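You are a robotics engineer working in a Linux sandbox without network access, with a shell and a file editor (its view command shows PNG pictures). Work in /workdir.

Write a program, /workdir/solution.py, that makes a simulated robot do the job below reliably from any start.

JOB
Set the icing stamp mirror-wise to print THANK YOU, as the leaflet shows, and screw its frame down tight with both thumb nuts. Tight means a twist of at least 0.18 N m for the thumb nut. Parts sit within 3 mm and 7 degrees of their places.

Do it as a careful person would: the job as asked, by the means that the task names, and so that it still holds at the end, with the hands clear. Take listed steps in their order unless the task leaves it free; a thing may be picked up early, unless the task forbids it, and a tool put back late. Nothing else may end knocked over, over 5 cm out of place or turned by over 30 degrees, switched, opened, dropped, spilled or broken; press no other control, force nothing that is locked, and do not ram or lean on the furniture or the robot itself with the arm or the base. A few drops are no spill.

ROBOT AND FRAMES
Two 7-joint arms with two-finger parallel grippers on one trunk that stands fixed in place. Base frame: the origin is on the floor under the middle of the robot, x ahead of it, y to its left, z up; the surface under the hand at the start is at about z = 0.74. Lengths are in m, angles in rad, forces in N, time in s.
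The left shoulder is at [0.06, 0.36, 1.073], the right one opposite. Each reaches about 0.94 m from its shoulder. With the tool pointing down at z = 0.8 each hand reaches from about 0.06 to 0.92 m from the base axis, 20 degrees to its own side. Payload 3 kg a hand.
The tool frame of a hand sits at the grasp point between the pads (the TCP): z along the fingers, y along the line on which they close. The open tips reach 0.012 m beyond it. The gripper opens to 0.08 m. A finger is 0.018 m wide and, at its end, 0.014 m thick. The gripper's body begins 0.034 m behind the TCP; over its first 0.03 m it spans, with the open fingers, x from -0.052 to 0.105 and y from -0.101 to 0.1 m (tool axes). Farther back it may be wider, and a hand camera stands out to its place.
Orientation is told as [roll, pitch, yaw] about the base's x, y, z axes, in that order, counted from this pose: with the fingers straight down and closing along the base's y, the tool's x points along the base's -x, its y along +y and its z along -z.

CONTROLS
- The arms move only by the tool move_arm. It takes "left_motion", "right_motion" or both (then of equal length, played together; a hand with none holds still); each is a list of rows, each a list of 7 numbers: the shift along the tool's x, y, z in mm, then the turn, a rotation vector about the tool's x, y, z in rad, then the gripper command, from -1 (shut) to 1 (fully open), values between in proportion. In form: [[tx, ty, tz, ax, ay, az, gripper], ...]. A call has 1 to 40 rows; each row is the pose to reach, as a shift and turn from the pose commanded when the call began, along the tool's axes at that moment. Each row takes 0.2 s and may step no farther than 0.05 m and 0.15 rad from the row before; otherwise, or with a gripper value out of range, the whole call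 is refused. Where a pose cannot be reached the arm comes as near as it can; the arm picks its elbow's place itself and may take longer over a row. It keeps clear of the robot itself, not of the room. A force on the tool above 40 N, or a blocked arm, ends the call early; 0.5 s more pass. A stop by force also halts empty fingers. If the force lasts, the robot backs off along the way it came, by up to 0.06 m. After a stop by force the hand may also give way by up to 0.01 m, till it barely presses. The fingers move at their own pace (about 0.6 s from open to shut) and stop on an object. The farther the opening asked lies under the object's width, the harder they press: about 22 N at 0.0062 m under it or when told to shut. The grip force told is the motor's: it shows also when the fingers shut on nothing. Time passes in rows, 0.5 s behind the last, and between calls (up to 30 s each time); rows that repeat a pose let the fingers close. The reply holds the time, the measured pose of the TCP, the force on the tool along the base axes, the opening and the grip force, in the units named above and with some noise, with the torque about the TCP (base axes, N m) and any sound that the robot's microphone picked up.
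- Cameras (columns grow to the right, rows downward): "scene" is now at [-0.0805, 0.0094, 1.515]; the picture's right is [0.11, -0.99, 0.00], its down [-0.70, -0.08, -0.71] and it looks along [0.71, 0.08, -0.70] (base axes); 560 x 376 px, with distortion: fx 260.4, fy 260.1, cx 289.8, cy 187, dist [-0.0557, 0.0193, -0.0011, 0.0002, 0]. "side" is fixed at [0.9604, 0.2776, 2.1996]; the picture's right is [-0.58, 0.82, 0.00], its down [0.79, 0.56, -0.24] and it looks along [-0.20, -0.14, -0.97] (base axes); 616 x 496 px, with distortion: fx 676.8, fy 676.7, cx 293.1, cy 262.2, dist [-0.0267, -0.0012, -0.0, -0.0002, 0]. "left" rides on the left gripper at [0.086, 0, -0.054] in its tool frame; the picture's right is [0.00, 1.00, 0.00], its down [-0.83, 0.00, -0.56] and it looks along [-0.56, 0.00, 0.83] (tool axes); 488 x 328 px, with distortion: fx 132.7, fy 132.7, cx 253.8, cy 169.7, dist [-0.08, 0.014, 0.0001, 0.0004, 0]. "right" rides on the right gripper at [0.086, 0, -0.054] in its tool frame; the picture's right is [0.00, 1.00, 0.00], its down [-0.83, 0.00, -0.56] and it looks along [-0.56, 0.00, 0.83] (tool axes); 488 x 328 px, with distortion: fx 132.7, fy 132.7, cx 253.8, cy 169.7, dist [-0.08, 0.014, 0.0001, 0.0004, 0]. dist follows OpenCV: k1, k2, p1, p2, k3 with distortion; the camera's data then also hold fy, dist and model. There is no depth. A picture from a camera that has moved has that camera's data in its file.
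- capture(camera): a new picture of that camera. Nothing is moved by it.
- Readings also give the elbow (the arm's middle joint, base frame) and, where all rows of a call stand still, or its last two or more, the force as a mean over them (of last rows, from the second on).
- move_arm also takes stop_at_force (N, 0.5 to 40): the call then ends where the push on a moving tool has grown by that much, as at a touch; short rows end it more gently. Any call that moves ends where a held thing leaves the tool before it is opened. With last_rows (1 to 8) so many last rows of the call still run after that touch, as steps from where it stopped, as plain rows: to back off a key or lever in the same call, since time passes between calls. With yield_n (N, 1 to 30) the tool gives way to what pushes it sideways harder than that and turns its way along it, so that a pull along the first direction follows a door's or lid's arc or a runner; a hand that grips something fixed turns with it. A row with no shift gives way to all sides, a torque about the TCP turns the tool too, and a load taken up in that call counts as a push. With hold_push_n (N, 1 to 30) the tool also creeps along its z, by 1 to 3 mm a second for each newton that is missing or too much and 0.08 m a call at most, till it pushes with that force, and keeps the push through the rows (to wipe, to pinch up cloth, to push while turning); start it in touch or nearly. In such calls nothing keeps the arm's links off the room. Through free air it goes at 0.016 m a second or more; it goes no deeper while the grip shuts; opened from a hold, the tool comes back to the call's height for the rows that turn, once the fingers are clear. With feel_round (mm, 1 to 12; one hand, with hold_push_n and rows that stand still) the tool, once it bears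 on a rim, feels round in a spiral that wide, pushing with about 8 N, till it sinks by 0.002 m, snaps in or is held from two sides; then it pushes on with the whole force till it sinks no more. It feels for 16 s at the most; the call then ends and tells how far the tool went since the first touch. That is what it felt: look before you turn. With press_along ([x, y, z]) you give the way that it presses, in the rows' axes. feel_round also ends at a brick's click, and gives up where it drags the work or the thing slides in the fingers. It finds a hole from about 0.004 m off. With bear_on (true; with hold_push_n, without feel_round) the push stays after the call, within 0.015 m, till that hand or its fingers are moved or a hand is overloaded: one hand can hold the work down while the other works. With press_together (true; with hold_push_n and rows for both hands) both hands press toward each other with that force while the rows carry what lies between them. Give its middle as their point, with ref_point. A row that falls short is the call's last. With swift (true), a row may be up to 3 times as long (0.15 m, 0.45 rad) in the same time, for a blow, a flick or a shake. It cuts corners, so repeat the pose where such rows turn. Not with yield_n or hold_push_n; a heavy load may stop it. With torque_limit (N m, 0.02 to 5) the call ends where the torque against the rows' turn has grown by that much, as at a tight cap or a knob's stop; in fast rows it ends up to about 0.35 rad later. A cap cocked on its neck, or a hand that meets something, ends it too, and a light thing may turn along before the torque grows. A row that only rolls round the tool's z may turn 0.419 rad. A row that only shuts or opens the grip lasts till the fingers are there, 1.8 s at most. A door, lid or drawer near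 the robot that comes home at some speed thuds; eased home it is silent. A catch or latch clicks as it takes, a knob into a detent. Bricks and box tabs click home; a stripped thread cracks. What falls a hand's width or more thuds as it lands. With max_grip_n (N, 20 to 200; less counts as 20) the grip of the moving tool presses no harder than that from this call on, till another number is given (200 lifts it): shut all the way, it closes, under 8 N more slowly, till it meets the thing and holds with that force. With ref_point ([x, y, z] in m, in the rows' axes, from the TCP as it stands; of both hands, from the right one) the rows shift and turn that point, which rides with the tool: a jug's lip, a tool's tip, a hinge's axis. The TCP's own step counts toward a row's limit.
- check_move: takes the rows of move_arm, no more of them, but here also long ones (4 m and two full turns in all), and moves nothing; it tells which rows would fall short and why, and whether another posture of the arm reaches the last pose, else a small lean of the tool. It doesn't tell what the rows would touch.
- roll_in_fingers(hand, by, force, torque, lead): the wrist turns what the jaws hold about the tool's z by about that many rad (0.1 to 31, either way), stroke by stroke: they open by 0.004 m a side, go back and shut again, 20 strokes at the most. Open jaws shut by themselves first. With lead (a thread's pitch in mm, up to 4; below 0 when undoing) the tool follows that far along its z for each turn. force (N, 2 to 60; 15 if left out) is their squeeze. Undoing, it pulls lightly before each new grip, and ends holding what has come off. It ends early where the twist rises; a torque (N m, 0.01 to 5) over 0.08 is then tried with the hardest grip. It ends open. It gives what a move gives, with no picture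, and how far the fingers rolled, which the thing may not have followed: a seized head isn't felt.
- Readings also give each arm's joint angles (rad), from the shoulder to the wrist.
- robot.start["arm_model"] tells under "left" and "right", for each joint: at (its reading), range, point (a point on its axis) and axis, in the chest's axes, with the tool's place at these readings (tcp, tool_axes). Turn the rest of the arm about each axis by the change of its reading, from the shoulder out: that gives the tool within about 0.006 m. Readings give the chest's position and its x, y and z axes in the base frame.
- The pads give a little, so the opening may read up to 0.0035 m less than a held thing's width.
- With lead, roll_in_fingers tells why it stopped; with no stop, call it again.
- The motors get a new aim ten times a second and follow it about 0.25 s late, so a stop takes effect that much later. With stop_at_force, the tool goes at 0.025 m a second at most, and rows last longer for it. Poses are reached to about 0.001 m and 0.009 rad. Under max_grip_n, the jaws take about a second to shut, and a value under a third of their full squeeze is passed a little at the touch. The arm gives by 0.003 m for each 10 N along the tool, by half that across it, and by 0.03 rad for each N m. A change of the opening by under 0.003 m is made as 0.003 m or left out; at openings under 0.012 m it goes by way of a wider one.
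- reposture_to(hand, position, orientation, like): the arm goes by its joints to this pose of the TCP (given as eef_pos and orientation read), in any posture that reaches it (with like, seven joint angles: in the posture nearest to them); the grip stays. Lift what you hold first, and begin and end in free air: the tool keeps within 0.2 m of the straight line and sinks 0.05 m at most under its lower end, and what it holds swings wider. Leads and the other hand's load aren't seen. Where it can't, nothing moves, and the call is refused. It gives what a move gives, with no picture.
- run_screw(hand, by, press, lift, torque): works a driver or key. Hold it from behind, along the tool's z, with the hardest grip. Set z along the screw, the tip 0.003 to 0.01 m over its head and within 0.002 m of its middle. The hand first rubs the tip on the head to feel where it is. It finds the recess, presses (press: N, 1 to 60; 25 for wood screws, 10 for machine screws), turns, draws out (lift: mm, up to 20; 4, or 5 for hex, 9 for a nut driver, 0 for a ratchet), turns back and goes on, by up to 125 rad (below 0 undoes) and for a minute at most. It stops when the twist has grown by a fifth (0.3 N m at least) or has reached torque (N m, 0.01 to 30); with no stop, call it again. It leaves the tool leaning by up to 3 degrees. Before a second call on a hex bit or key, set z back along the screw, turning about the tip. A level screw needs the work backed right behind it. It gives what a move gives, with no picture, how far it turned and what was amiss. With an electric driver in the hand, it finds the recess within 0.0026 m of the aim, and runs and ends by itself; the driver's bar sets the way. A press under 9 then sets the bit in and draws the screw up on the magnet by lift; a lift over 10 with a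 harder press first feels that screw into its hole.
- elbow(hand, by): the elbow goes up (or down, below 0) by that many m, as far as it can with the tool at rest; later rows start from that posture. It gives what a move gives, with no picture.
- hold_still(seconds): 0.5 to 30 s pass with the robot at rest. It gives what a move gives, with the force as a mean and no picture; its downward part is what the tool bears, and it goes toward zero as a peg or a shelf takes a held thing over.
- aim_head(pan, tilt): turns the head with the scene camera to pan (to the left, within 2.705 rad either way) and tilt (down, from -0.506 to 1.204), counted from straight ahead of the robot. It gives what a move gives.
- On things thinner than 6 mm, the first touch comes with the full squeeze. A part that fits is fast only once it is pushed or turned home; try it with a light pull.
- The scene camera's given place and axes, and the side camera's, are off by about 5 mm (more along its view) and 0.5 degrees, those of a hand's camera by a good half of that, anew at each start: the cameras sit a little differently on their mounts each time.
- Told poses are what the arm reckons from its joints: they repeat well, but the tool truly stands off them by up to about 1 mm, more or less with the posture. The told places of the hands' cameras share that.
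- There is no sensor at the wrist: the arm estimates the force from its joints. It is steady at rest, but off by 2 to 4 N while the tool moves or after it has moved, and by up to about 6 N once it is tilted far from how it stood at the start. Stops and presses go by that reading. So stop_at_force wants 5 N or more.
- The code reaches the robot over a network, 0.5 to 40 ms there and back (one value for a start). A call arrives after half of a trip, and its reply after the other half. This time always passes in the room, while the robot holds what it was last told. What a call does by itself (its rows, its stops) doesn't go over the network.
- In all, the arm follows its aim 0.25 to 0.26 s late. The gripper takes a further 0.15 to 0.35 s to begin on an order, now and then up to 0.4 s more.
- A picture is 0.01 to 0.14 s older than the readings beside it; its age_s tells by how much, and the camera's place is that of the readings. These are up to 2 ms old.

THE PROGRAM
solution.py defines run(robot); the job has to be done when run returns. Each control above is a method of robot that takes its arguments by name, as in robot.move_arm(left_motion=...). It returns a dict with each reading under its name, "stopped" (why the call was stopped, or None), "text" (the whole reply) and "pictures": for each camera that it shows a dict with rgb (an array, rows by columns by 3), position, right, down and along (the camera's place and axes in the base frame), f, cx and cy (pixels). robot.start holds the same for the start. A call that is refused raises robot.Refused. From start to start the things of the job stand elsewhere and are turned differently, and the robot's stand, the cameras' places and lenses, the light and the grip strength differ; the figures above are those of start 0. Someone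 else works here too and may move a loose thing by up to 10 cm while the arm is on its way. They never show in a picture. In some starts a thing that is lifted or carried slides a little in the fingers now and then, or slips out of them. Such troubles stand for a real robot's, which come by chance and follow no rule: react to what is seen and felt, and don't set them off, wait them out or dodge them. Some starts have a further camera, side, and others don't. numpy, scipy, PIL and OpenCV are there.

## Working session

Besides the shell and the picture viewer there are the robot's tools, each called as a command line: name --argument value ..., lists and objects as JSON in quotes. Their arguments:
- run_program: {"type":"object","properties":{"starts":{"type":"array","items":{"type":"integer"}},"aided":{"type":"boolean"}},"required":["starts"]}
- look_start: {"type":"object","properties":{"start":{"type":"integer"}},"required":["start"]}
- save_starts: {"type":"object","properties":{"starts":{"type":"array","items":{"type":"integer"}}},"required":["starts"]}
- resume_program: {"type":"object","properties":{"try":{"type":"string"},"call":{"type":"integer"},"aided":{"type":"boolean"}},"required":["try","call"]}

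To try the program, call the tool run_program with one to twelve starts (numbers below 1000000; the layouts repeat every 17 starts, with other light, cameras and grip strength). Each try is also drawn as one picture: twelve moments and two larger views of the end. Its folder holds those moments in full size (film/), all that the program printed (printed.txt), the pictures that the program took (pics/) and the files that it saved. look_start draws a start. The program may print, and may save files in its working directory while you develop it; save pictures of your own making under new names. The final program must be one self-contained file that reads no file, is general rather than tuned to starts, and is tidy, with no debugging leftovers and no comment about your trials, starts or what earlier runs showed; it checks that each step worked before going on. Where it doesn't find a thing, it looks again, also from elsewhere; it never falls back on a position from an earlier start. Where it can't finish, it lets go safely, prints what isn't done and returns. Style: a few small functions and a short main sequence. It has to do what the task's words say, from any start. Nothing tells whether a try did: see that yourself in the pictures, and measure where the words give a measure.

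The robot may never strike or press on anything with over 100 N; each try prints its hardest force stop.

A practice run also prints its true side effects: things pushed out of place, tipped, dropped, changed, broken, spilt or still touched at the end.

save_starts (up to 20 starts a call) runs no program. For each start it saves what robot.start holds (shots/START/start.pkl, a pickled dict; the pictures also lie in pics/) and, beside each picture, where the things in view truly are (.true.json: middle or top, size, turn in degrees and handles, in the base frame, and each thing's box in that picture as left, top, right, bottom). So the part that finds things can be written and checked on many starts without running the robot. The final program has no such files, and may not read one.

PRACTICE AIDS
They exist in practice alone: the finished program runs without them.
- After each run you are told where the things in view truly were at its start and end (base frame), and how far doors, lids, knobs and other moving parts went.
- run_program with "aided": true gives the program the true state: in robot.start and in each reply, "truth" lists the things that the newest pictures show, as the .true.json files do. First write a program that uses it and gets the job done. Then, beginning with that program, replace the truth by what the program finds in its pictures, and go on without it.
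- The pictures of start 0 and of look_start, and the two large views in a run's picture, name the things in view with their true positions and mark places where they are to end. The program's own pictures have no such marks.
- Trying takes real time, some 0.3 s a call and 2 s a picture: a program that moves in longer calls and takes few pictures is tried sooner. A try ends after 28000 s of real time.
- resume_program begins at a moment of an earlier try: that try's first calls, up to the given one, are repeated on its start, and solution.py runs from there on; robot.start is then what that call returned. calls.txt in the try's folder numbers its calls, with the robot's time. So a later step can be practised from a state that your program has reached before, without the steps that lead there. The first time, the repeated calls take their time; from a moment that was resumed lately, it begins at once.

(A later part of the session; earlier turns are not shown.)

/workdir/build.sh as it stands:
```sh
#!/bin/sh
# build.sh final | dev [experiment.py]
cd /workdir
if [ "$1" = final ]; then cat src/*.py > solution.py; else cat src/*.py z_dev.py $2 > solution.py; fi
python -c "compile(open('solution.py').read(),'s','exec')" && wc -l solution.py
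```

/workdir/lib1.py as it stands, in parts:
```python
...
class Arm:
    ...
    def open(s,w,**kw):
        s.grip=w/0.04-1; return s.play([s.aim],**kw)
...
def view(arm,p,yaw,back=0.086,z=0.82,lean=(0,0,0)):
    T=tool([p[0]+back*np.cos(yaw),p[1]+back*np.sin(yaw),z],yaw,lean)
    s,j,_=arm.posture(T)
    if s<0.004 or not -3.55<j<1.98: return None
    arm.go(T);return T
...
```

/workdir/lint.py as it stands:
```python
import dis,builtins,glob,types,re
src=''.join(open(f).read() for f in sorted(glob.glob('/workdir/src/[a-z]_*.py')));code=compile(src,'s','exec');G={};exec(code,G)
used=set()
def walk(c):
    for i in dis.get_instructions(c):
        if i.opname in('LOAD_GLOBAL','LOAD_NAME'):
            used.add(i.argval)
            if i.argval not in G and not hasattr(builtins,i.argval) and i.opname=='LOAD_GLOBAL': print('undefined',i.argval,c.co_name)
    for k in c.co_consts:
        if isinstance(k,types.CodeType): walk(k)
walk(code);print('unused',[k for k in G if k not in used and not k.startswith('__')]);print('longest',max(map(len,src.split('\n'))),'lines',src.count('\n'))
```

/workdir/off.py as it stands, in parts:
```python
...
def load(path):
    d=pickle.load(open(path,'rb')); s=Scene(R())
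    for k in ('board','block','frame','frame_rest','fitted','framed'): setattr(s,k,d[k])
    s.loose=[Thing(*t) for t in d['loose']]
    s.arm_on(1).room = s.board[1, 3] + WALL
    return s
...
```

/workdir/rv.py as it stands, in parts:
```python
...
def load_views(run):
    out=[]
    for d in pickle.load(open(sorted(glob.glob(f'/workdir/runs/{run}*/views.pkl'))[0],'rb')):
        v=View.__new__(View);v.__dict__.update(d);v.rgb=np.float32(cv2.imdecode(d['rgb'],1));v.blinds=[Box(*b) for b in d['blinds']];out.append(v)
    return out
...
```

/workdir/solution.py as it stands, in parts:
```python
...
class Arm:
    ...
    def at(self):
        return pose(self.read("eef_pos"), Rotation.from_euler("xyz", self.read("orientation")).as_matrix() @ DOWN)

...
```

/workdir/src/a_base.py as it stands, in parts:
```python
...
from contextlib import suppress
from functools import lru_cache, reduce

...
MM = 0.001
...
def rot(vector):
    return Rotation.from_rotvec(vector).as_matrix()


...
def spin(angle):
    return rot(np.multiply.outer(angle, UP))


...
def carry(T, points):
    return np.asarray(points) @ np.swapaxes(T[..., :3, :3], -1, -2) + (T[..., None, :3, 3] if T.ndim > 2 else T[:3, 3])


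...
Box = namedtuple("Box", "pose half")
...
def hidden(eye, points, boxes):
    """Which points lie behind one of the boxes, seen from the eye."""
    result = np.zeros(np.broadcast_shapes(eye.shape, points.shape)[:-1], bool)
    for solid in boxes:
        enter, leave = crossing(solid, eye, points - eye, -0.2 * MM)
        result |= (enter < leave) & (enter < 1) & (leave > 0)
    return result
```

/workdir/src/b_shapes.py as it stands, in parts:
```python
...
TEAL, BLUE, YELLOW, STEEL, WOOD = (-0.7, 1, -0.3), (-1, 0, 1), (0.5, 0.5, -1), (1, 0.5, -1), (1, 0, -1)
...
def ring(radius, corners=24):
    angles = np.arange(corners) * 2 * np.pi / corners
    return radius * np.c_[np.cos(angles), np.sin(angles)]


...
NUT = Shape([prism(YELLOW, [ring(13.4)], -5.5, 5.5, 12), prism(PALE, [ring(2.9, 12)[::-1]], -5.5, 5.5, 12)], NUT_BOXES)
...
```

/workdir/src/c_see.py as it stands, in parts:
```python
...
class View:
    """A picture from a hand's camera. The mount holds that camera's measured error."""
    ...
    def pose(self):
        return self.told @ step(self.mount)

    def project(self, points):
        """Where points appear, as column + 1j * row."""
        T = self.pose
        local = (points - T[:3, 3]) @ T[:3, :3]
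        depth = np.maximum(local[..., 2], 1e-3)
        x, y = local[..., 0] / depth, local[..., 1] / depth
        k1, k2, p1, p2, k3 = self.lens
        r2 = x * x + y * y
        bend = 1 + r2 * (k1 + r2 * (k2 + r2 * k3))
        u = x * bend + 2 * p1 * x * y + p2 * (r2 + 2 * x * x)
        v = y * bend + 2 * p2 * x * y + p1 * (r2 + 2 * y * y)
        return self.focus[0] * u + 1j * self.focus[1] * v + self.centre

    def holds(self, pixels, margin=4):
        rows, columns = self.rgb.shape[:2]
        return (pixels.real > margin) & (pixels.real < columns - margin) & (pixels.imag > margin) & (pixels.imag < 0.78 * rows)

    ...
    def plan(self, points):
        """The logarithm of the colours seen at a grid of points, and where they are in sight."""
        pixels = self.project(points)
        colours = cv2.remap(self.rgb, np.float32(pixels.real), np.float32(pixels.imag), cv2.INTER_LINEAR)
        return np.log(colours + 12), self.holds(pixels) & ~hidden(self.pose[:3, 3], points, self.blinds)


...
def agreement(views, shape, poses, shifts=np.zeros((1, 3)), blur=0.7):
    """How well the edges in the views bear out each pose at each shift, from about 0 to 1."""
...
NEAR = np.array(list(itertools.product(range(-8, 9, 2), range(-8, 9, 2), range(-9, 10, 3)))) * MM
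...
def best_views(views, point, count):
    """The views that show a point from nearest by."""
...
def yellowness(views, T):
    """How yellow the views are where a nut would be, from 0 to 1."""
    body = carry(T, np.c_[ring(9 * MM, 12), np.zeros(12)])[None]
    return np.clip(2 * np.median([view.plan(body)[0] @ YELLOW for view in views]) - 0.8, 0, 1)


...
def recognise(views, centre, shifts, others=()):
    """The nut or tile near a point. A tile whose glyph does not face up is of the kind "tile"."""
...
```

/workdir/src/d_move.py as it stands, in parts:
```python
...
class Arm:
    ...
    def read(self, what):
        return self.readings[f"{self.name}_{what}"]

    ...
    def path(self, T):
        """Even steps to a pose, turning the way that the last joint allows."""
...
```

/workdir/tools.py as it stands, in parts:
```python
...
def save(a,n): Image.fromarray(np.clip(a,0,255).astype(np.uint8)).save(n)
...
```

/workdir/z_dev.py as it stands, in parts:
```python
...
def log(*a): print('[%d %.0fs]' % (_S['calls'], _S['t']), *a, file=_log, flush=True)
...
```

View /workdir/v/nm.png

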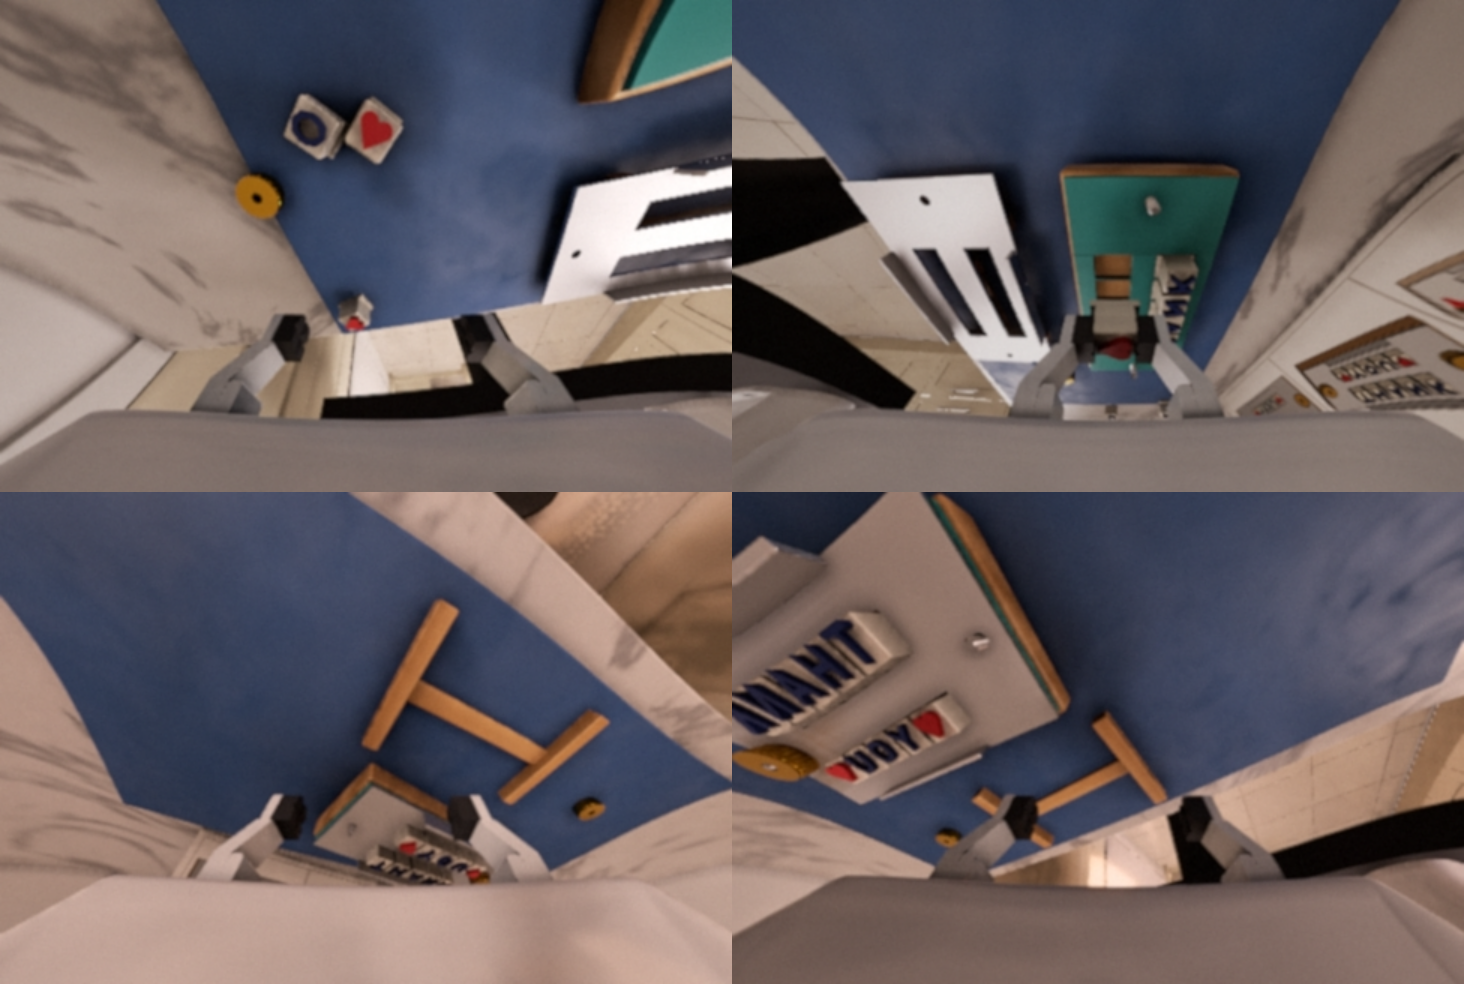

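```bash
cd /workdir && cat > t27.py <<'E'
exec(open('rv.py').read())
import os,collections
R=collections.defaultdict(list)
def mk(x):
    v=View.__new__(View);v.__dict__.update(x);v.rgb=np.float32(cv2.imdecode(x['rgb'],1));v.blinds=[Box(*b) for b in x['blinds']]
    H,W=v.rgb.shape[:2]; v.w=np.log(np.median(v.rgb[int(.9*H):,W//4:3*W//4],axis=(0,1))+12)@YELLOW; return v
def val(vs,T):
    body=carry(T,np.c_[ring(9*MM,12),np.zeros(12)])[None]
    return np.median([v.plan(body)[0]@YELLOW for v in vs]),np.median([v.plan(body)[0]@YELLOW-v.w for v in vs])
for d in sorted(glob.glob('runs/03[368]_start*')+glob.glob('runs/04[01]_start*')):
    if not os.path.exists(d+'/views.pkl') or 'start60' in d: continue
    raw=[x for x in pickle.load(open(d+'/views.pkl','rb')) if x['truth']]
    S=[mk(x) for x in raw if x['tag']=='survey'][:16]
    nuts={tuple(np.round(t['centre'],2)):t for v in S for t in v.truth if 'nut' in t['name']}
    for t in nuts.values():
        c=best_views(S,np.array(t['centre']),4)
        if len(c)>1: R['survey '+('flat' if t['tilt']<5 else 'tilted')].append(val(c,pose(t['centre'])))
    for x in raw:
        if x['tag'] in('check nut','screw') and x['at'][2,3]>0.83:
            for t in x['truth']:
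                if 'nut' in t['name'] and t['centre'][2]>0.78 and np.linalg.norm(np.array(t['centre'])-x['at'][:3,3])<0.06: R[x['tag']].append(val([mk(x)],pose(t['centre'])))
    rest=[t for x in raw[:3] for t in x['truth'] if t['name']=='frame rest']
    late=[mk(x) for x in raw if x['tag']=='examine nut'][:6]
    if rest:
        T=pose([*rest[0]['centre'][:2],0.758],spin(np.radians(rest[0]['yaw'])))
        for p in ([.07,0,0],[-.07,0,0],[.07,.035,0],[-.07,.035,0],[0,0,0]):
            c=carry(T,p)
            for v in late:
                if v.holds(v.project(c),10) and not hidden(v.pose[:3,3],c[None],v.blinds).any() and np.linalg.norm(v.pose[:3,3]-c)<0.25: R['wood'].append(val([v],pose(c,T[:3,:3]@rot([0,np.pi/2,0]))))
for k,r in R.items():
    r=np.array(r); print(k,len(r),'raw',np.percentile(r[:,0],[0,2,10,50,90,98,100]),'balanced',np.percentile(r[:,1],[0,2,10,50,90,98,100]))
V=[mk(x) for x in pickle.load(open('runs/041_start63/views.pkl','rb')) if 778<=x['call']<=788]
m,k,T=recognise(V,np.array([.651,-.063,.757]),NEAR); print(m,k,T[:3,3],val(V,T),agreement(V,NUT,T[None]))
E
OMP_NUM_THREADS=1 python t27.py
```

```text
survey flat 50 raw [0.63 0.91 1.11 1.26 1.35 1.39 1.42] balanced [0.93 1.02 1.1  1.24 1.3  1.34 1.36]
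survey tilted 8 raw [1.07 1.08 1.11 1.19 1.31 1.33 1.33] balanced [1.11 1.12 1.17 1.22 1.24 1.24 1.25]
check nut 174 raw [0.78 1.01 1.34 1.44 1.54 1.61 1.63] balanced [1.26 1.31 1.36 1.42 1.5  1.54 1.57]
screw 148 raw [0.78 1.21 1.32 1.43 1.51 1.59 1.64] balanced [1.27 1.32 1.34 1.41 1.47 1.52 1.53]
wood 166 raw [0.01 0.09 0.29 0.48 0.64 0.7  0.73] balanced [0.03 0.14 0.26 0.49 0.59 0.63 0.66]
0.6292000676585651 nut [ 0.65 -0.06  0.75] (np.float64(0.7449463605880737), np.float64(0.5907266139984131)) [[0.91]]
```

```bash
cd /workdir && cp -r src src_bak7 && python - <<'E'
def rep(old,new):
    global s
    assert s.count(old)==1, old
    s=s.replace(old,new)
p='src/c_see.py'; s=open(p).read()
rep('''    def project(self, points):
''','''    @cached_property
    def white(self):
        """The logarithm of the colour of the hand's white palm, which fills the foot of the picture."""
        rows, columns = self.rgb.shape[:2]
        return np.log(np.median(self.rgb[-rows // 10:, columns // 4:-columns // 4], axis=(0, 1)) + 12)

    def project(self, points):
''')
rep('''    """How yellow the views are where a nut would be, from 0 to 1."""''','''    """How yellow the views are where a nut would be, from 0 for wood to 1 for brass."""''')
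rep("np.clip(2 * np.median([view.plan(body)[0] @ YELLOW for view in views]) - 0.8, 0, 1)","np.clip(3 * np.median([(view.plan(body)[0] - view.white) @ YELLOW for view in views]) - 1.8, 0, 1)")
open(p,'w').write(s)
p='src/a_base.py'; s=open(p).read()
rep("from functools import lru_cache, reduce","from functools import cached_property, lru_cache, reduce")
open(p,'w').write(s)
E
cat > t28.py <<'E'
exec(open('rv.py').read())
V=load_views('041_start63')
print('phantom',recognise([v for v in V if 778<=v.call<=788],np.array([.651,-.063,.757]),NEAR)[:2])
print('true',recognise([v for v in V if 909<=v.call<=919],np.array([.635,.184,.757]),NEAR)[:2])
V=[v for v in load_views('040_start55') if v.tag=='examine nut' and v.hand=='left']
for k in range(0,len(V),3):
    t=min([t for t in V[k].truth if 'nut' in t['name']],key=lambda t:np.linalg.norm(np.array(t['centre'])-V[k].at[:3,3]))
    print('blue',recognise(V[k:k+3],np.array(t['centre']),NEAR)[:2])
E
OMP_NUM_THREADS=1 python t28.py; ./build.sh final; python lint.py; grep -n "open(\|pickle\|truth\|print(\|import " solution.py; grep -n "#" solution.py | grep -v "# ------"; cp solution.py final_v1.py
```

```text
phantom (np.float32(0.03816308), 'tile')
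true (np.float64(0.907744341782142), 'nut')
blue (np.float64(0.9303790861103379), 'nut')
blue (np.float64(0.9277448343485807), 'nut')
blue (np.float64(0.9233784749334453), 'nut')
1515 solution.py
unused ['run']
longest 138 lines 1515
2:import itertools
3:from collections import namedtuple
4:from contextlib import suppress
5:from functools import cached_property, lru_cache, reduce
7:import cv2
8:import numpy as np
9:from scipy import ndimage
10:from scipy.spatial.transform import Rotation
1509:        print("Done: the stamp is set and screwed down.")
1511:        print(f"Stopped, because {failure}. Not done: {', '.join(name for name, *_ in steps)}.")
121:WALL = 0.575  # From the middle of the board to the wall on its left, at the least.
123:# Mixes of red, green and blue in which a part stands out brighter than what is round it.
127:# Points on a part's edges, each with the normals of the two faces that meet there, and what may hide them.
168:# The board, the block and the frame have their origin in the middle of their top face.
181:# A nut has its origin in its middle and z along its thread.
186:# A tile has its origin in the middle of its body, z toward the glyph and y toward the glyph's top.
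224:# The ways in which a tile rests on a flat top: upright, on a flush side, on a flange and on its glyph.
227:# The glyphs and their seats on the block as the leaflet shows them, from the robot's left: the far row first.
231:# What shows of the block under the frame: its wooden base and the glyphs.
556:CRUISE = 0.835  # With the grasp point this high, a hand and its load clear everything on the table.
558:# A shut hand in its tool frame.
600:        self.room = 0.52 if name == "left" else 0.7  # How far the room is free to its side, at the least.
804:LEANS = np.radians(np.arange(-32, 49, 8))  # About the closing line; the camera goes up with them.
806:# How a small thing is handled: how far beyond the grasp point its middle lies when it is fitted, its widths
807:# along its axes, and the faces on which it can lie, each with the regrasps that it then still takes.
922:SURE, LIKELY, POSSIBLE = 0.75, 0.55, 0.4  # Merits of a fit.
928:SHIFTS = (0, 0.04, -0.04)  # By how much the camera's stations move when it has to look again.
1131:HOLD = 12  # N, with which one hand holds the block down while the other turns a nut.
1132:TWIST = 0.25  # N m. It is over the 0.18 that is asked, because the arm feels a twist only roughly.
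```

run_program --starts '[100,101,102,103,104,105]' --aided false

```text
start 100: the program ran to its end; ended at 1512 s after 854 calls; force stops 0; side effects: none; picture: runs/042_start100/film.png
truly, at the start (base frame, m): stamp block middle [0.757, 0.008, 0.771], turned -89.0 degrees; letter t tile middle [0.703, 0.207, 0.764], turned -103.0 degrees; letter h tile middle [0.602, -0.27, 0.764], turned 171.0 degrees; letter a tile middle [0.579, -0.218, 0.764], turned -131.0 degrees; letter n tile middle [0.53, 0.214, 0.764], turned -52.0 degrees; letter k tile middle [0.699, 0.16, 0.764], turned -111.0 degrees; heart tile middle [0.859, -0.017, 0.764], turned -121.0 degrees; letter y tile middle [0.824, -0.28, 0.764], turned 2.0 degrees; letter o tile middle [0.627, 0.211, 0.764], turned -41.0 degrees; letter u tile middle [0.728, -0.326, 0.752], turned -159.0 degrees; heart tile middle [0.571, 0.275, 0.764], turned -162.0 degrees; stamp frame middle [0.602, 0.005, 0.771], turned -89.0 degrees; thumb nut middle [0.684, 0.303, 0.757], turned 170.0 degrees; thumb nut middle [0.66, -0.161, 0.757], turned 177.0 degrees; frame rest middle [0.602, 0.005, 0.758], turned -89.0 degrees; blue prep board middle [0.697, 0.007, 0.746], turned -89.0 degrees
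truly, at the end (base frame, m): stamp block middle [0.75, 0.006, 0.771], turned -92.0 degrees; letter t tile middle [0.771, -0.041, 0.784], turned -92.0 degrees; letter h tile middle [0.772, -0.018, 0.784], turned 88.0 degrees; letter a tile middle [0.773, 0.005, 0.784], turned -92.0 degrees; letter n tile middle [0.773, 0.028, 0.784], turned -92.0 degrees; letter k tile middle [0.774, 0.051, 0.784], turned -92.0 degrees; heart tile middle [0.727, -0.04, 0.784], turned -92.0 degrees; letter y tile middle [0.728, -0.017, 0.784], turned -92.0 degrees; letter o tile middle [0.729, 0.006, 0.784], turned -92.0 degrees; letter u tile middle [0.729, 0.029, 0.784], turned -92.0 degrees; heart tile middle [0.73, 0.052, 0.784], turned -92.0 degrees; stamp frame middle [0.75, 0.005, 0.784], turned -91.0 degrees; thumb nut middle [0.753, 0.1, 0.785], turned 124.0 degrees; thumb nut middle [0.748, -0.088, 0.785], turned 139.0 degrees; door lever middle [0.389, 0.622, 1.021], turned to -0.0 degrees (shut 0.0, open 40.0)
truly, parts that move: door lever turns from 0 (shut) to 40 (open) degrees: -0 at the start, -0 to -0 on the way, -0 at the end
Done: the stamp is set and screwed down.

start 101: the program ran to its end; ended at 1971 s after 1179 calls; force stops 0; side effects: none; picture: runs/042_start101/film.png
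truly, at the start (base frame, m): stamp block middle [0.767, -0.052, 0.771], turned -92.0 degrees; letter t tile middle [0.81, 0.181, 0.764], turned -6.0 degrees; letter h tile middle [0.851, -0.393, 0.751], turned 7.0 degrees; letter a tile middle [0.866, -0.189, 0.764], turned -100.0 degrees; letter n tile middle [0.67, 0.235, 0.764], turned -135.0 degrees; letter k tile middle [0.867, -0.101, 0.764], turned -111.0 degrees; heart tile middle [0.823, -0.21, 0.764], turned 6.0 degrees; letter y tile middle [0.87, -0.054, 0.764], turned 134.0 degrees; letter o tile middle [0.566, 0.18, 0.764], turned -170.0 degrees; letter u tile middle [0.754, -0.329, 0.764], turned 2.0 degrees; heart tile middle [0.778, 0.269, 0.75], turned 94.0 degrees; stamp frame middle [0.612, -0.047, 0.771], turned -92.0 degrees; thumb nut middle [0.743, 0.135, 0.757], turned -165.0 degrees; thumb nut middle [0.69, -0.203, 0.757], turned -129.0 degrees; frame rest middle [0.612, -0.047, 0.758], turned -92.0 degrees; blue prep board middle [0.707, -0.05, 0.746], turned -92.0 degrees
truly, at the end (base frame, m): stamp block middle [0.751, -0.058, 0.771], turned -96.0 degrees; letter t tile middle [0.768, -0.106, 0.784], turned -96.0 degrees; letter h tile middle [0.771, -0.084, 0.784], turned 84.0 degrees; letter a tile middle [0.773, -0.061, 0.784], turned -96.0 degrees; letter n tile middle [0.776, -0.038, 0.784], turned -96.0 degrees; letter k tile middle [0.778, -0.015, 0.784], turned -96.0 degrees; heart tile middle [0.724, -0.102, 0.784], turned -96.0 degrees; letter y tile middle [0.727, -0.079, 0.784], turned -96.0 degrees; letter u tile middle [0.732, -0.033, 0.784], turned -96.0 degrees; heart tile middle [0.734, -0.01, 0.784], turned -96.0 degrees; stamp frame middle [0.751, -0.058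, 0.784], turned -96.0 degrees; thumb nut middle [0.761, 0.035, 0.785], turned 152.0 degrees; thumb nut middle [0.741, -0.152, 0.785], turned 169.0 degrees; door lever middle [0.389, 0.572, 1.021], turned to -0.0 degrees (shut 0.0, open 40.0)
truly, parts that move: door lever turns from 0 (shut) to 40 (open) degrees: -0 at the start, -0 to -0 on the way, -0 at the end
Done: the stamp is set and screwed down.

start 102: the program ran to its end; ended at 1844 s after 995 calls; force stops 0; side effects: none; picture: runs/042_start102/film.png
truly, at the start (base frame, m): stamp block middle [0.751, 0.077, 0.771], turned 90.0 degrees; letter t tile middle [0.625, 0.406, 0.764], turned 47.0 degrees; letter h tile middle [0.524, 0.017, 0.75], turned 38.0 degrees; letter a tile middle [0.852, -0.027, 0.764], turned 162.0 degrees; letter n tile middle [0.852, 0.404, 0.764], turned -169.0 degrees; letter k tile middle [0.69, 0.387, 0.764], turned 93.0 degrees; heart tile middle [0.63, -0.111, 0.764], turned 24.0 degrees; letter y tile middle [0.856, -0.093, 0.764], turned -84.0 degrees; letter o tile middle [0.731, 0.274, 0.764], turned 31.0 degrees; letter u tile middle [0.751, -0.197, 0.758], turned -32.0 degrees; heart tile middle [0.784, 0.4, 0.764], turned -60.0 degrees; stamp frame middle [0.614, 0.107, 0.771], turned -87.0 degrees; thumb nut middle [0.579, 0.34, 0.757], turned 149.0 degrees; thumb nut middle [0.577, -0.07, 0.757], turned -97.0 degrees; frame rest middle [0.614, 0.107, 0.758], turned -87.0 degrees; blue prep board middle [0.709, 0.113, 0.746], turned -87.0 degrees
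truly, at the end (base frame, m): stamp block middle [0.759, 0.075, 0.771], turned 88.0 degrees; letter t tile middle [0.78, 0.029, 0.784], turned -92.0 degrees; letter h tile middle [0.781, 0.051, 0.784], turned -92.0 degrees; letter a tile middle [0.781, 0.074, 0.784], turned -92.0 degrees; letter n tile middle [0.782, 0.097, 0.784], turned 88.0 degrees; letter k tile middle [0.783, 0.12, 0.784], turned -92.0 degrees; heart tile middle [0.739, 0.122, 0.784], turned -91.0 degrees; letter y tile middle [0.737, 0.053, 0.784], turned -92.0 degrees; letter o tile middle [0.738, 0.076, 0.784], turned -92.0 degrees; letter u tile middle [0.738, 0.099, 0.784], turned -92.0 degrees; heart tile middle [0.736, 0.03, 0.784], turned -92.0 degrees; stamp frame middle [0.759, 0.076, 0.784], turned -91.0 degrees; thumb nut middle [0.762, 0.169, 0.785], turned 112.0 degrees; thumb nut middle [0.757, -0.019, 0.785], turned -127.0 degrees; door lever middle [0.389, 0.722, 1.021], turned to -0.0 degrees (shut 0.0, open 40.0)
truly, parts that move: door lever turns from 0 (shut) to 40 (open) degrees: -0 at the start, -0 to -0 on the way, -0 at the end
Done: the stamp is set and screwed down.

start 103: the program ran to its end; ended at 1643 s after 963 calls; force stops 0; side effects: none; picture: runs/042_start103/film.png
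truly, at the start (base frame, m): stamp block middle [0.765, -0.055, 0.771], turned -90.0 degrees; letter t tile middle [0.548, 0.191, 0.764], turned -130.0 degrees; letter h tile middle [0.632, -0.27, 0.764], turned 163.0 degrees; letter a tile middle [0.892, -0.301, 0.751], turned -61.0 degrees; letter n tile middle [0.887, 0.123, 0.752], turned -19.0 degrees; letter k tile middle [0.719, 0.098, 0.764], turned 161.0 degrees; heart tile middle [0.526, -0.27, 0.752], turned 8.0 degrees; letter y tile middle [0.565, -0.191, 0.764], turned 3.0 degrees; letter o tile middle [0.635, 0.238, 0.764], turned 38.0 degrees; letter u tile middle [0.731, -0.332, 0.764], turned -162.0 degrees; heart tile middle [0.76, 0.242, 0.764], turned 60.0 degrees; stamp frame middle [0.61, -0.055, 0.771], turned -90.0 degrees; thumb nut middle [0.615, 0.179, 0.757], turned -169.0 degrees; thumb nut middle [0.8, -0.361, 0.754], turned -9.0 degrees; frame rest middle [0.61, -0.055, 0.758], turned -90.0 degrees; blue prep board middle [0.705, -0.055, 0.746], turned -90.0 degrees
truly, at the end (base frame, m): stamp block middle [0.756, -0.061, 0.771], turned -93.0 degrees; letter t tile middle [0.776, -0.109, 0.784], turned -93.0 degrees; letter h tile middle [0.777, -0.086, 0.784], turned -93.0 degrees; letter a tile middle [0.779, -0.063, 0.784], turned -93.0 degrees; letter n tile middle [0.78, -0.04, 0.784], turned 87.0 degrees; letter k tile middle [0.781, -0.017, 0.784], turned -93.0 degrees; heart tile middle [0.732, -0.106, 0.784], turned -93.0 degrees; letter y tile middle [0.733, -0.083, 0.784], turned -93.0 degrees; letter o tile middle [0.735, -0.06, 0.784], turned -93.0 degrees; letter u tile middle [0.736, -0.037, 0.784], turned -93.0 degrees; heart tile middle [0.737, -0.014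, 0.784], turned -93.0 degrees; stamp frame middle [0.756, -0.06, 0.784], turned -93.0 degrees; thumb nut middle [0.762, 0.033, 0.785], turned 146.0 degrees; thumb nut middle [0.751, -0.155, 0.785], turned -27.0 degrees; door lever middle [0.389, 0.572, 1.021], turned to -0.0 degrees (shut 0.0, open 40.0)
truly, parts that move: door lever turns from 0 (shut) to 40 (open) degrees: -0 at the start, -0 to -0 on the way, -0 at the end
Done: the stamp is set and screwed down.

start 104: the program ran to its end; ended at 1627 s after 814 calls; force stops 0; side effects: none; picture: runs/042_start104/film.png
truly, at the start (base frame, m): stamp block middle [0.76, 0.111, 0.771], turned -88.0 degrees; letter t tile middle [0.693, 0.404, 0.764], turned 10.0 degrees; letter h tile middle [0.681, -0.072, 0.764], turned -45.0 degrees; letter a tile middle [0.529, -0.082, 0.758], turned -118.0 degrees; letter n tile middle [0.652, 0.312, 0.764], turned -122.0 degrees; letter k tile middle [0.749, 0.352, 0.764], turned -52.0 degrees; heart tile middle [0.812, -0.172, 0.764], turned -175.0 degrees; letter y tile middle [0.619, -0.071, 0.764], turned -84.0 degrees; letter o tile middle [0.731, 0.304, 0.764], turned 116.0 degrees; letter u tile middle [0.747, -0.174, 0.764], turned -120.0 degrees; heart tile middle [0.616, 0.392, 0.764], turned -106.0 degrees; stamp frame middle [0.605, 0.107, 0.771], turned -88.0 degrees; thumb nut middle [0.852, 0.215, 0.757], turned 14.0 degrees; thumb nut middle [0.648, -0.184, 0.757], turned 144.0 degrees; frame rest middle [0.605, 0.107, 0.758], turned -88.0 degrees; blue prep board middle [0.7, 0.109, 0.746], turned -88.0 degrees
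truly, at the end (base frame, m): stamp block middle [0.76, 0.104, 0.771], turned -97.0 degrees; letter t tile middle [0.776, 0.056, 0.784], turned -97.0 degrees; letter h tile middle [0.779, 0.079, 0.784], turned 83.0 degrees; letter a tile middle [0.782, 0.101, 0.784], turned -97.0 degrees; letter n tile middle [0.784, 0.124, 0.784], turned 83.0 degrees; letter k tile middle [0.787, 0.147, 0.784], turned -97.0 degrees; heart tile middle [0.732, 0.062, 0.784], turned -97.0 degrees; letter y tile middle [0.735, 0.084, 0.784], turned -97.0 degrees; letter o tile middle [0.738, 0.107, 0.784], turned 83.0 degrees; letter u tile middle [0.741, 0.13, 0.784], turned -97.0 degrees; heart tile middle [0.744, 0.153, 0.784], turned -97.0 degrees; stamp frame middle [0.76, 0.105, 0.784], turned -97.0 degrees; thumb nut middle [0.771, 0.198, 0.785], turned -82.0 degrees; thumb nut middle [0.748, 0.011, 0.785], turned 98.0 degrees; door lever middle [0.389, 0.722, 1.021], turned to -0.0 degrees (shut 0.0, open 40.0)
truly, parts that move: door lever turns from 0 (shut) to 40 (open) degrees: -0 at the start, -0 to -0 on the way, -0 at the end
Done: the stamp is set and screwed down.

start 105: the program ran to its end; ended at 1665 s after 848 calls; force stops 0; side effects: none; picture: runs/042_start105/film.png
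truly, at the start (base frame, m): stamp block middle [0.765, 0.045, 0.771], turned -90.0 degrees; letter t tile middle [0.901, 0.339, 0.75], turned -36.0 degrees; letter h tile middle [0.715, -0.127, 0.764], turned 67.0 degrees; letter a tile middle [0.541, -0.12, 0.764], turned 141.0 degrees; letter n tile middle [0.696, 0.193, 0.764], turned -142.0 degrees; letter k tile middle [0.685, 0.335, 0.764], turned -77.0 degrees; heart tile middle [0.861, -0.045, 0.764], turned 89.0 degrees; letter y tile middle [0.654, -0.194, 0.764], turned 26.0 degrees; letter o tile middle [0.763, 0.334, 0.764], turned 116.0 degrees; letter u tile middle [0.77, -0.269, 0.752], turned -89.0 degrees; heart tile middle [0.754, 0.199, 0.764], turned -9.0 degrees; stamp frame middle [0.61, 0.045, 0.771], turned -90.0 degrees; thumb nut middle [0.628, 0.286, 0.757], turned -73.0 degrees; thumb nut middle [0.575, -0.209, 0.757], turned 57.0 degrees; frame rest middle [0.61, 0.045, 0.758], turned -90.0 degrees; blue prep board middle [0.705, 0.045, 0.746], turned -90.0 degrees
truly, at the end (base frame, m): stamp block middle [0.755, 0.04, 0.771], turned -93.0 degrees; letter t tile middle [0.775, -0.007, 0.784], turned -93.0 degrees; letter h tile middle [0.776, 0.016, 0.784], turned 87.0 degrees; letter a tile middle [0.778, 0.039, 0.784], turned -93.0 degrees; letter n tile middle [0.779, 0.062, 0.784], turned 87.0 degrees; letter k tile middle [0.78, 0.085, 0.784], turned -93.0 degrees; heart tile middle [0.731, -0.005, 0.784], turned -93.0 degrees; letter y tile middle [0.732, 0.018, 0.784], turned -93.0 degrees; letter o tile middle [0.734, 0.041, 0.784], turned 87.0 degrees; letter u tile middle [0.735, 0.064, 0.784], turned -93.0 degrees; heart tile middle [0.736, 0.087, 0.784], turned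 -93.0 degrees; stamp frame middle [0.756, 0.04, 0.784], turned -93.0 degrees; thumb nut middle [0.761, 0.134, 0.785], turned -116.0 degrees; thumb nut middle [0.75, -0.054, 0.785], turned 12.0 degrees; door lever middle [0.389, 0.672, 1.021], turned to -0.0 degrees (shut 0.0, open 40.0)
truly, parts that move: door lever turns from 0 (shut) to 40 (open) degrees: -0 at the start, -0 to -0 on the way, -0 at the end
Done: the stamp is set and screwed down.
```

```bash
cd /workdir; ls runs | tail -8; ls runs/042_start101 runs/042_start101/pics | tail -30; cmp solution.py final_v1.py && echo same; cat runs/042_start101/printed.txt
```

```text
041_start77
041_start82
042_start100
042_start101
042_start102
042_start103
042_start104
042_start105
925_right.json
925_right.png
934_right.json
934_right.png
937_right.json
937_right.png
941_right.json
941_right.png
943_right.json
943_right.png
945_right.json
945_right.png
952_right.json
952_right.png
958_right.json
958_right.png
963_right.json
963_right.png
966_right.json
966_right.png
972_left.json
972_left.png
974_left.json
974_left.png
978_left.json
978_left.png
981_left.json
981_left.png
993_left.json
993_left.png
same
Done: the stamp is set and screwed down.
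```

View /workdir/runs/042_start101/film.png

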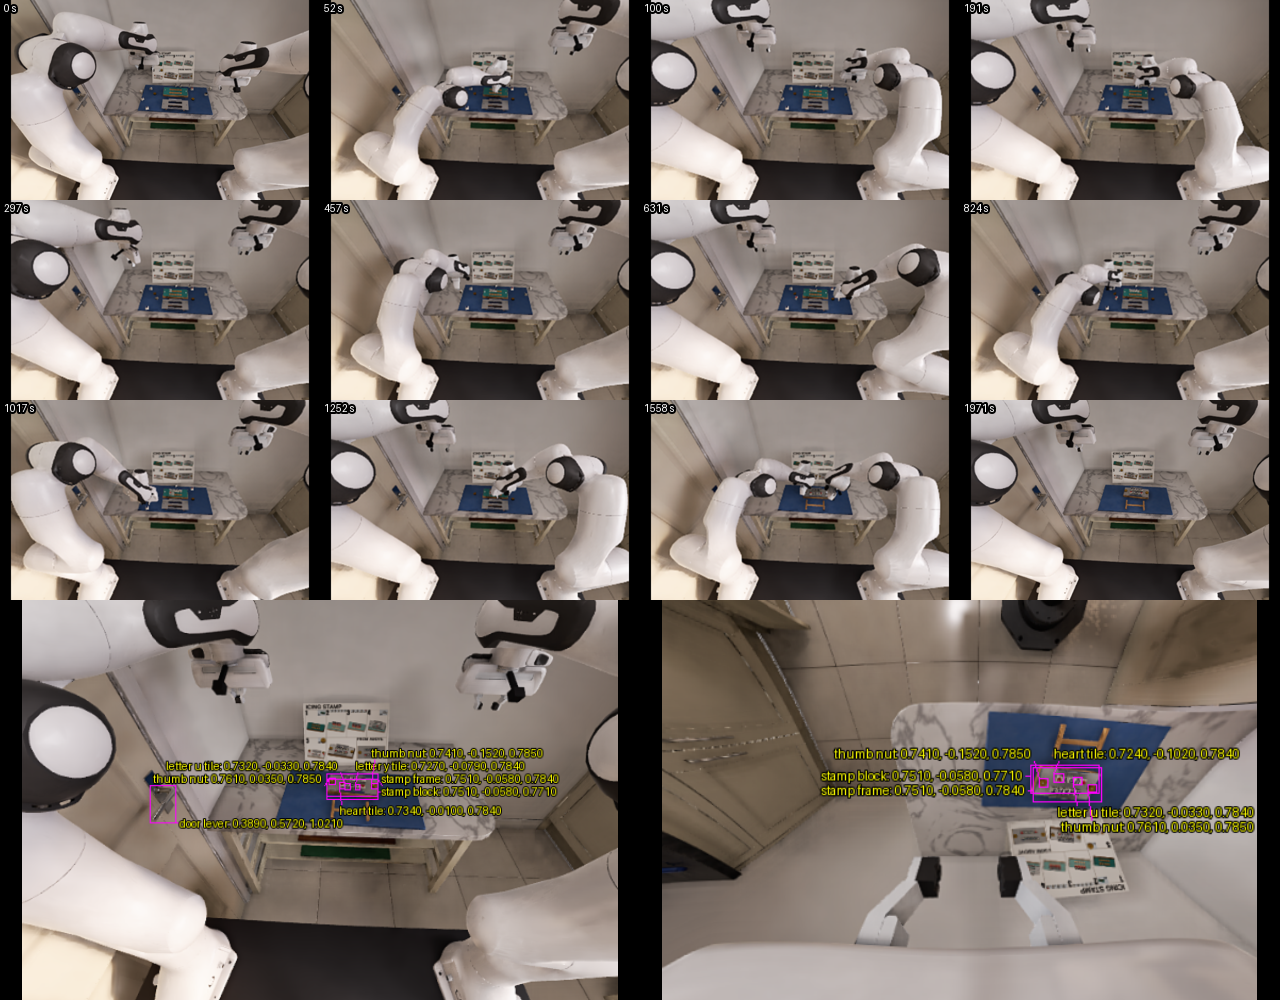

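```bash
cd /workdir; ls runs/042_start101/pics/*.png | sed 's/.*\///' | sort -n | tail -30; ls runs/042_start101/film; ls runs/042_start101
```

```text
1050_right.png
1052_right.png
1056_right.png
1059_right.png
1071_right.png
1080_right.png
1087_left.png
1094_right.png
1099_right.png
1106_right.png
1114_right.png
1125_right.png
1129_right.png
1136_left.png
1139_left.png
1145_left.png
1153_left.png
1159_left.png
1166_left.png
1175_left.png
1185_left.png
1189_left.png
1195_right.png
1199_right.png
1208_right.png
1214_right.png
1220_right.png
1226_right.png
1232_right.png
1243_right.png
00_0s.png
01_52s.png
02_100s.png
03_191s.png
04_297s.png
05_457s.png
06_631s.png
07_824s.png
08_1017s.png
09_1252s.png
10_1558s.png
11_1971s.png
calls.txt
film
film.png
pics
printed.txt
solution.py
```

```bash
cd /workdir; python -c "
from PIL import Image
ims=[Image.open(f'runs/042_start101/pics/{n}.png') for n in ['1195_right','1199_right','1232_right','1243_right']]
W,H=ims[0].size
o=Image.new('RGB',(W*2*3//2,H*2*3//2))
for i,im in enumerate(ims): o.paste(im.resize((W*3//2,H*3//2),Image.LANCZOS),((i%2)*W*3//2,(i//2)*H*3//2))
o.save('chk101.png')"
```

```text
(no output)
```

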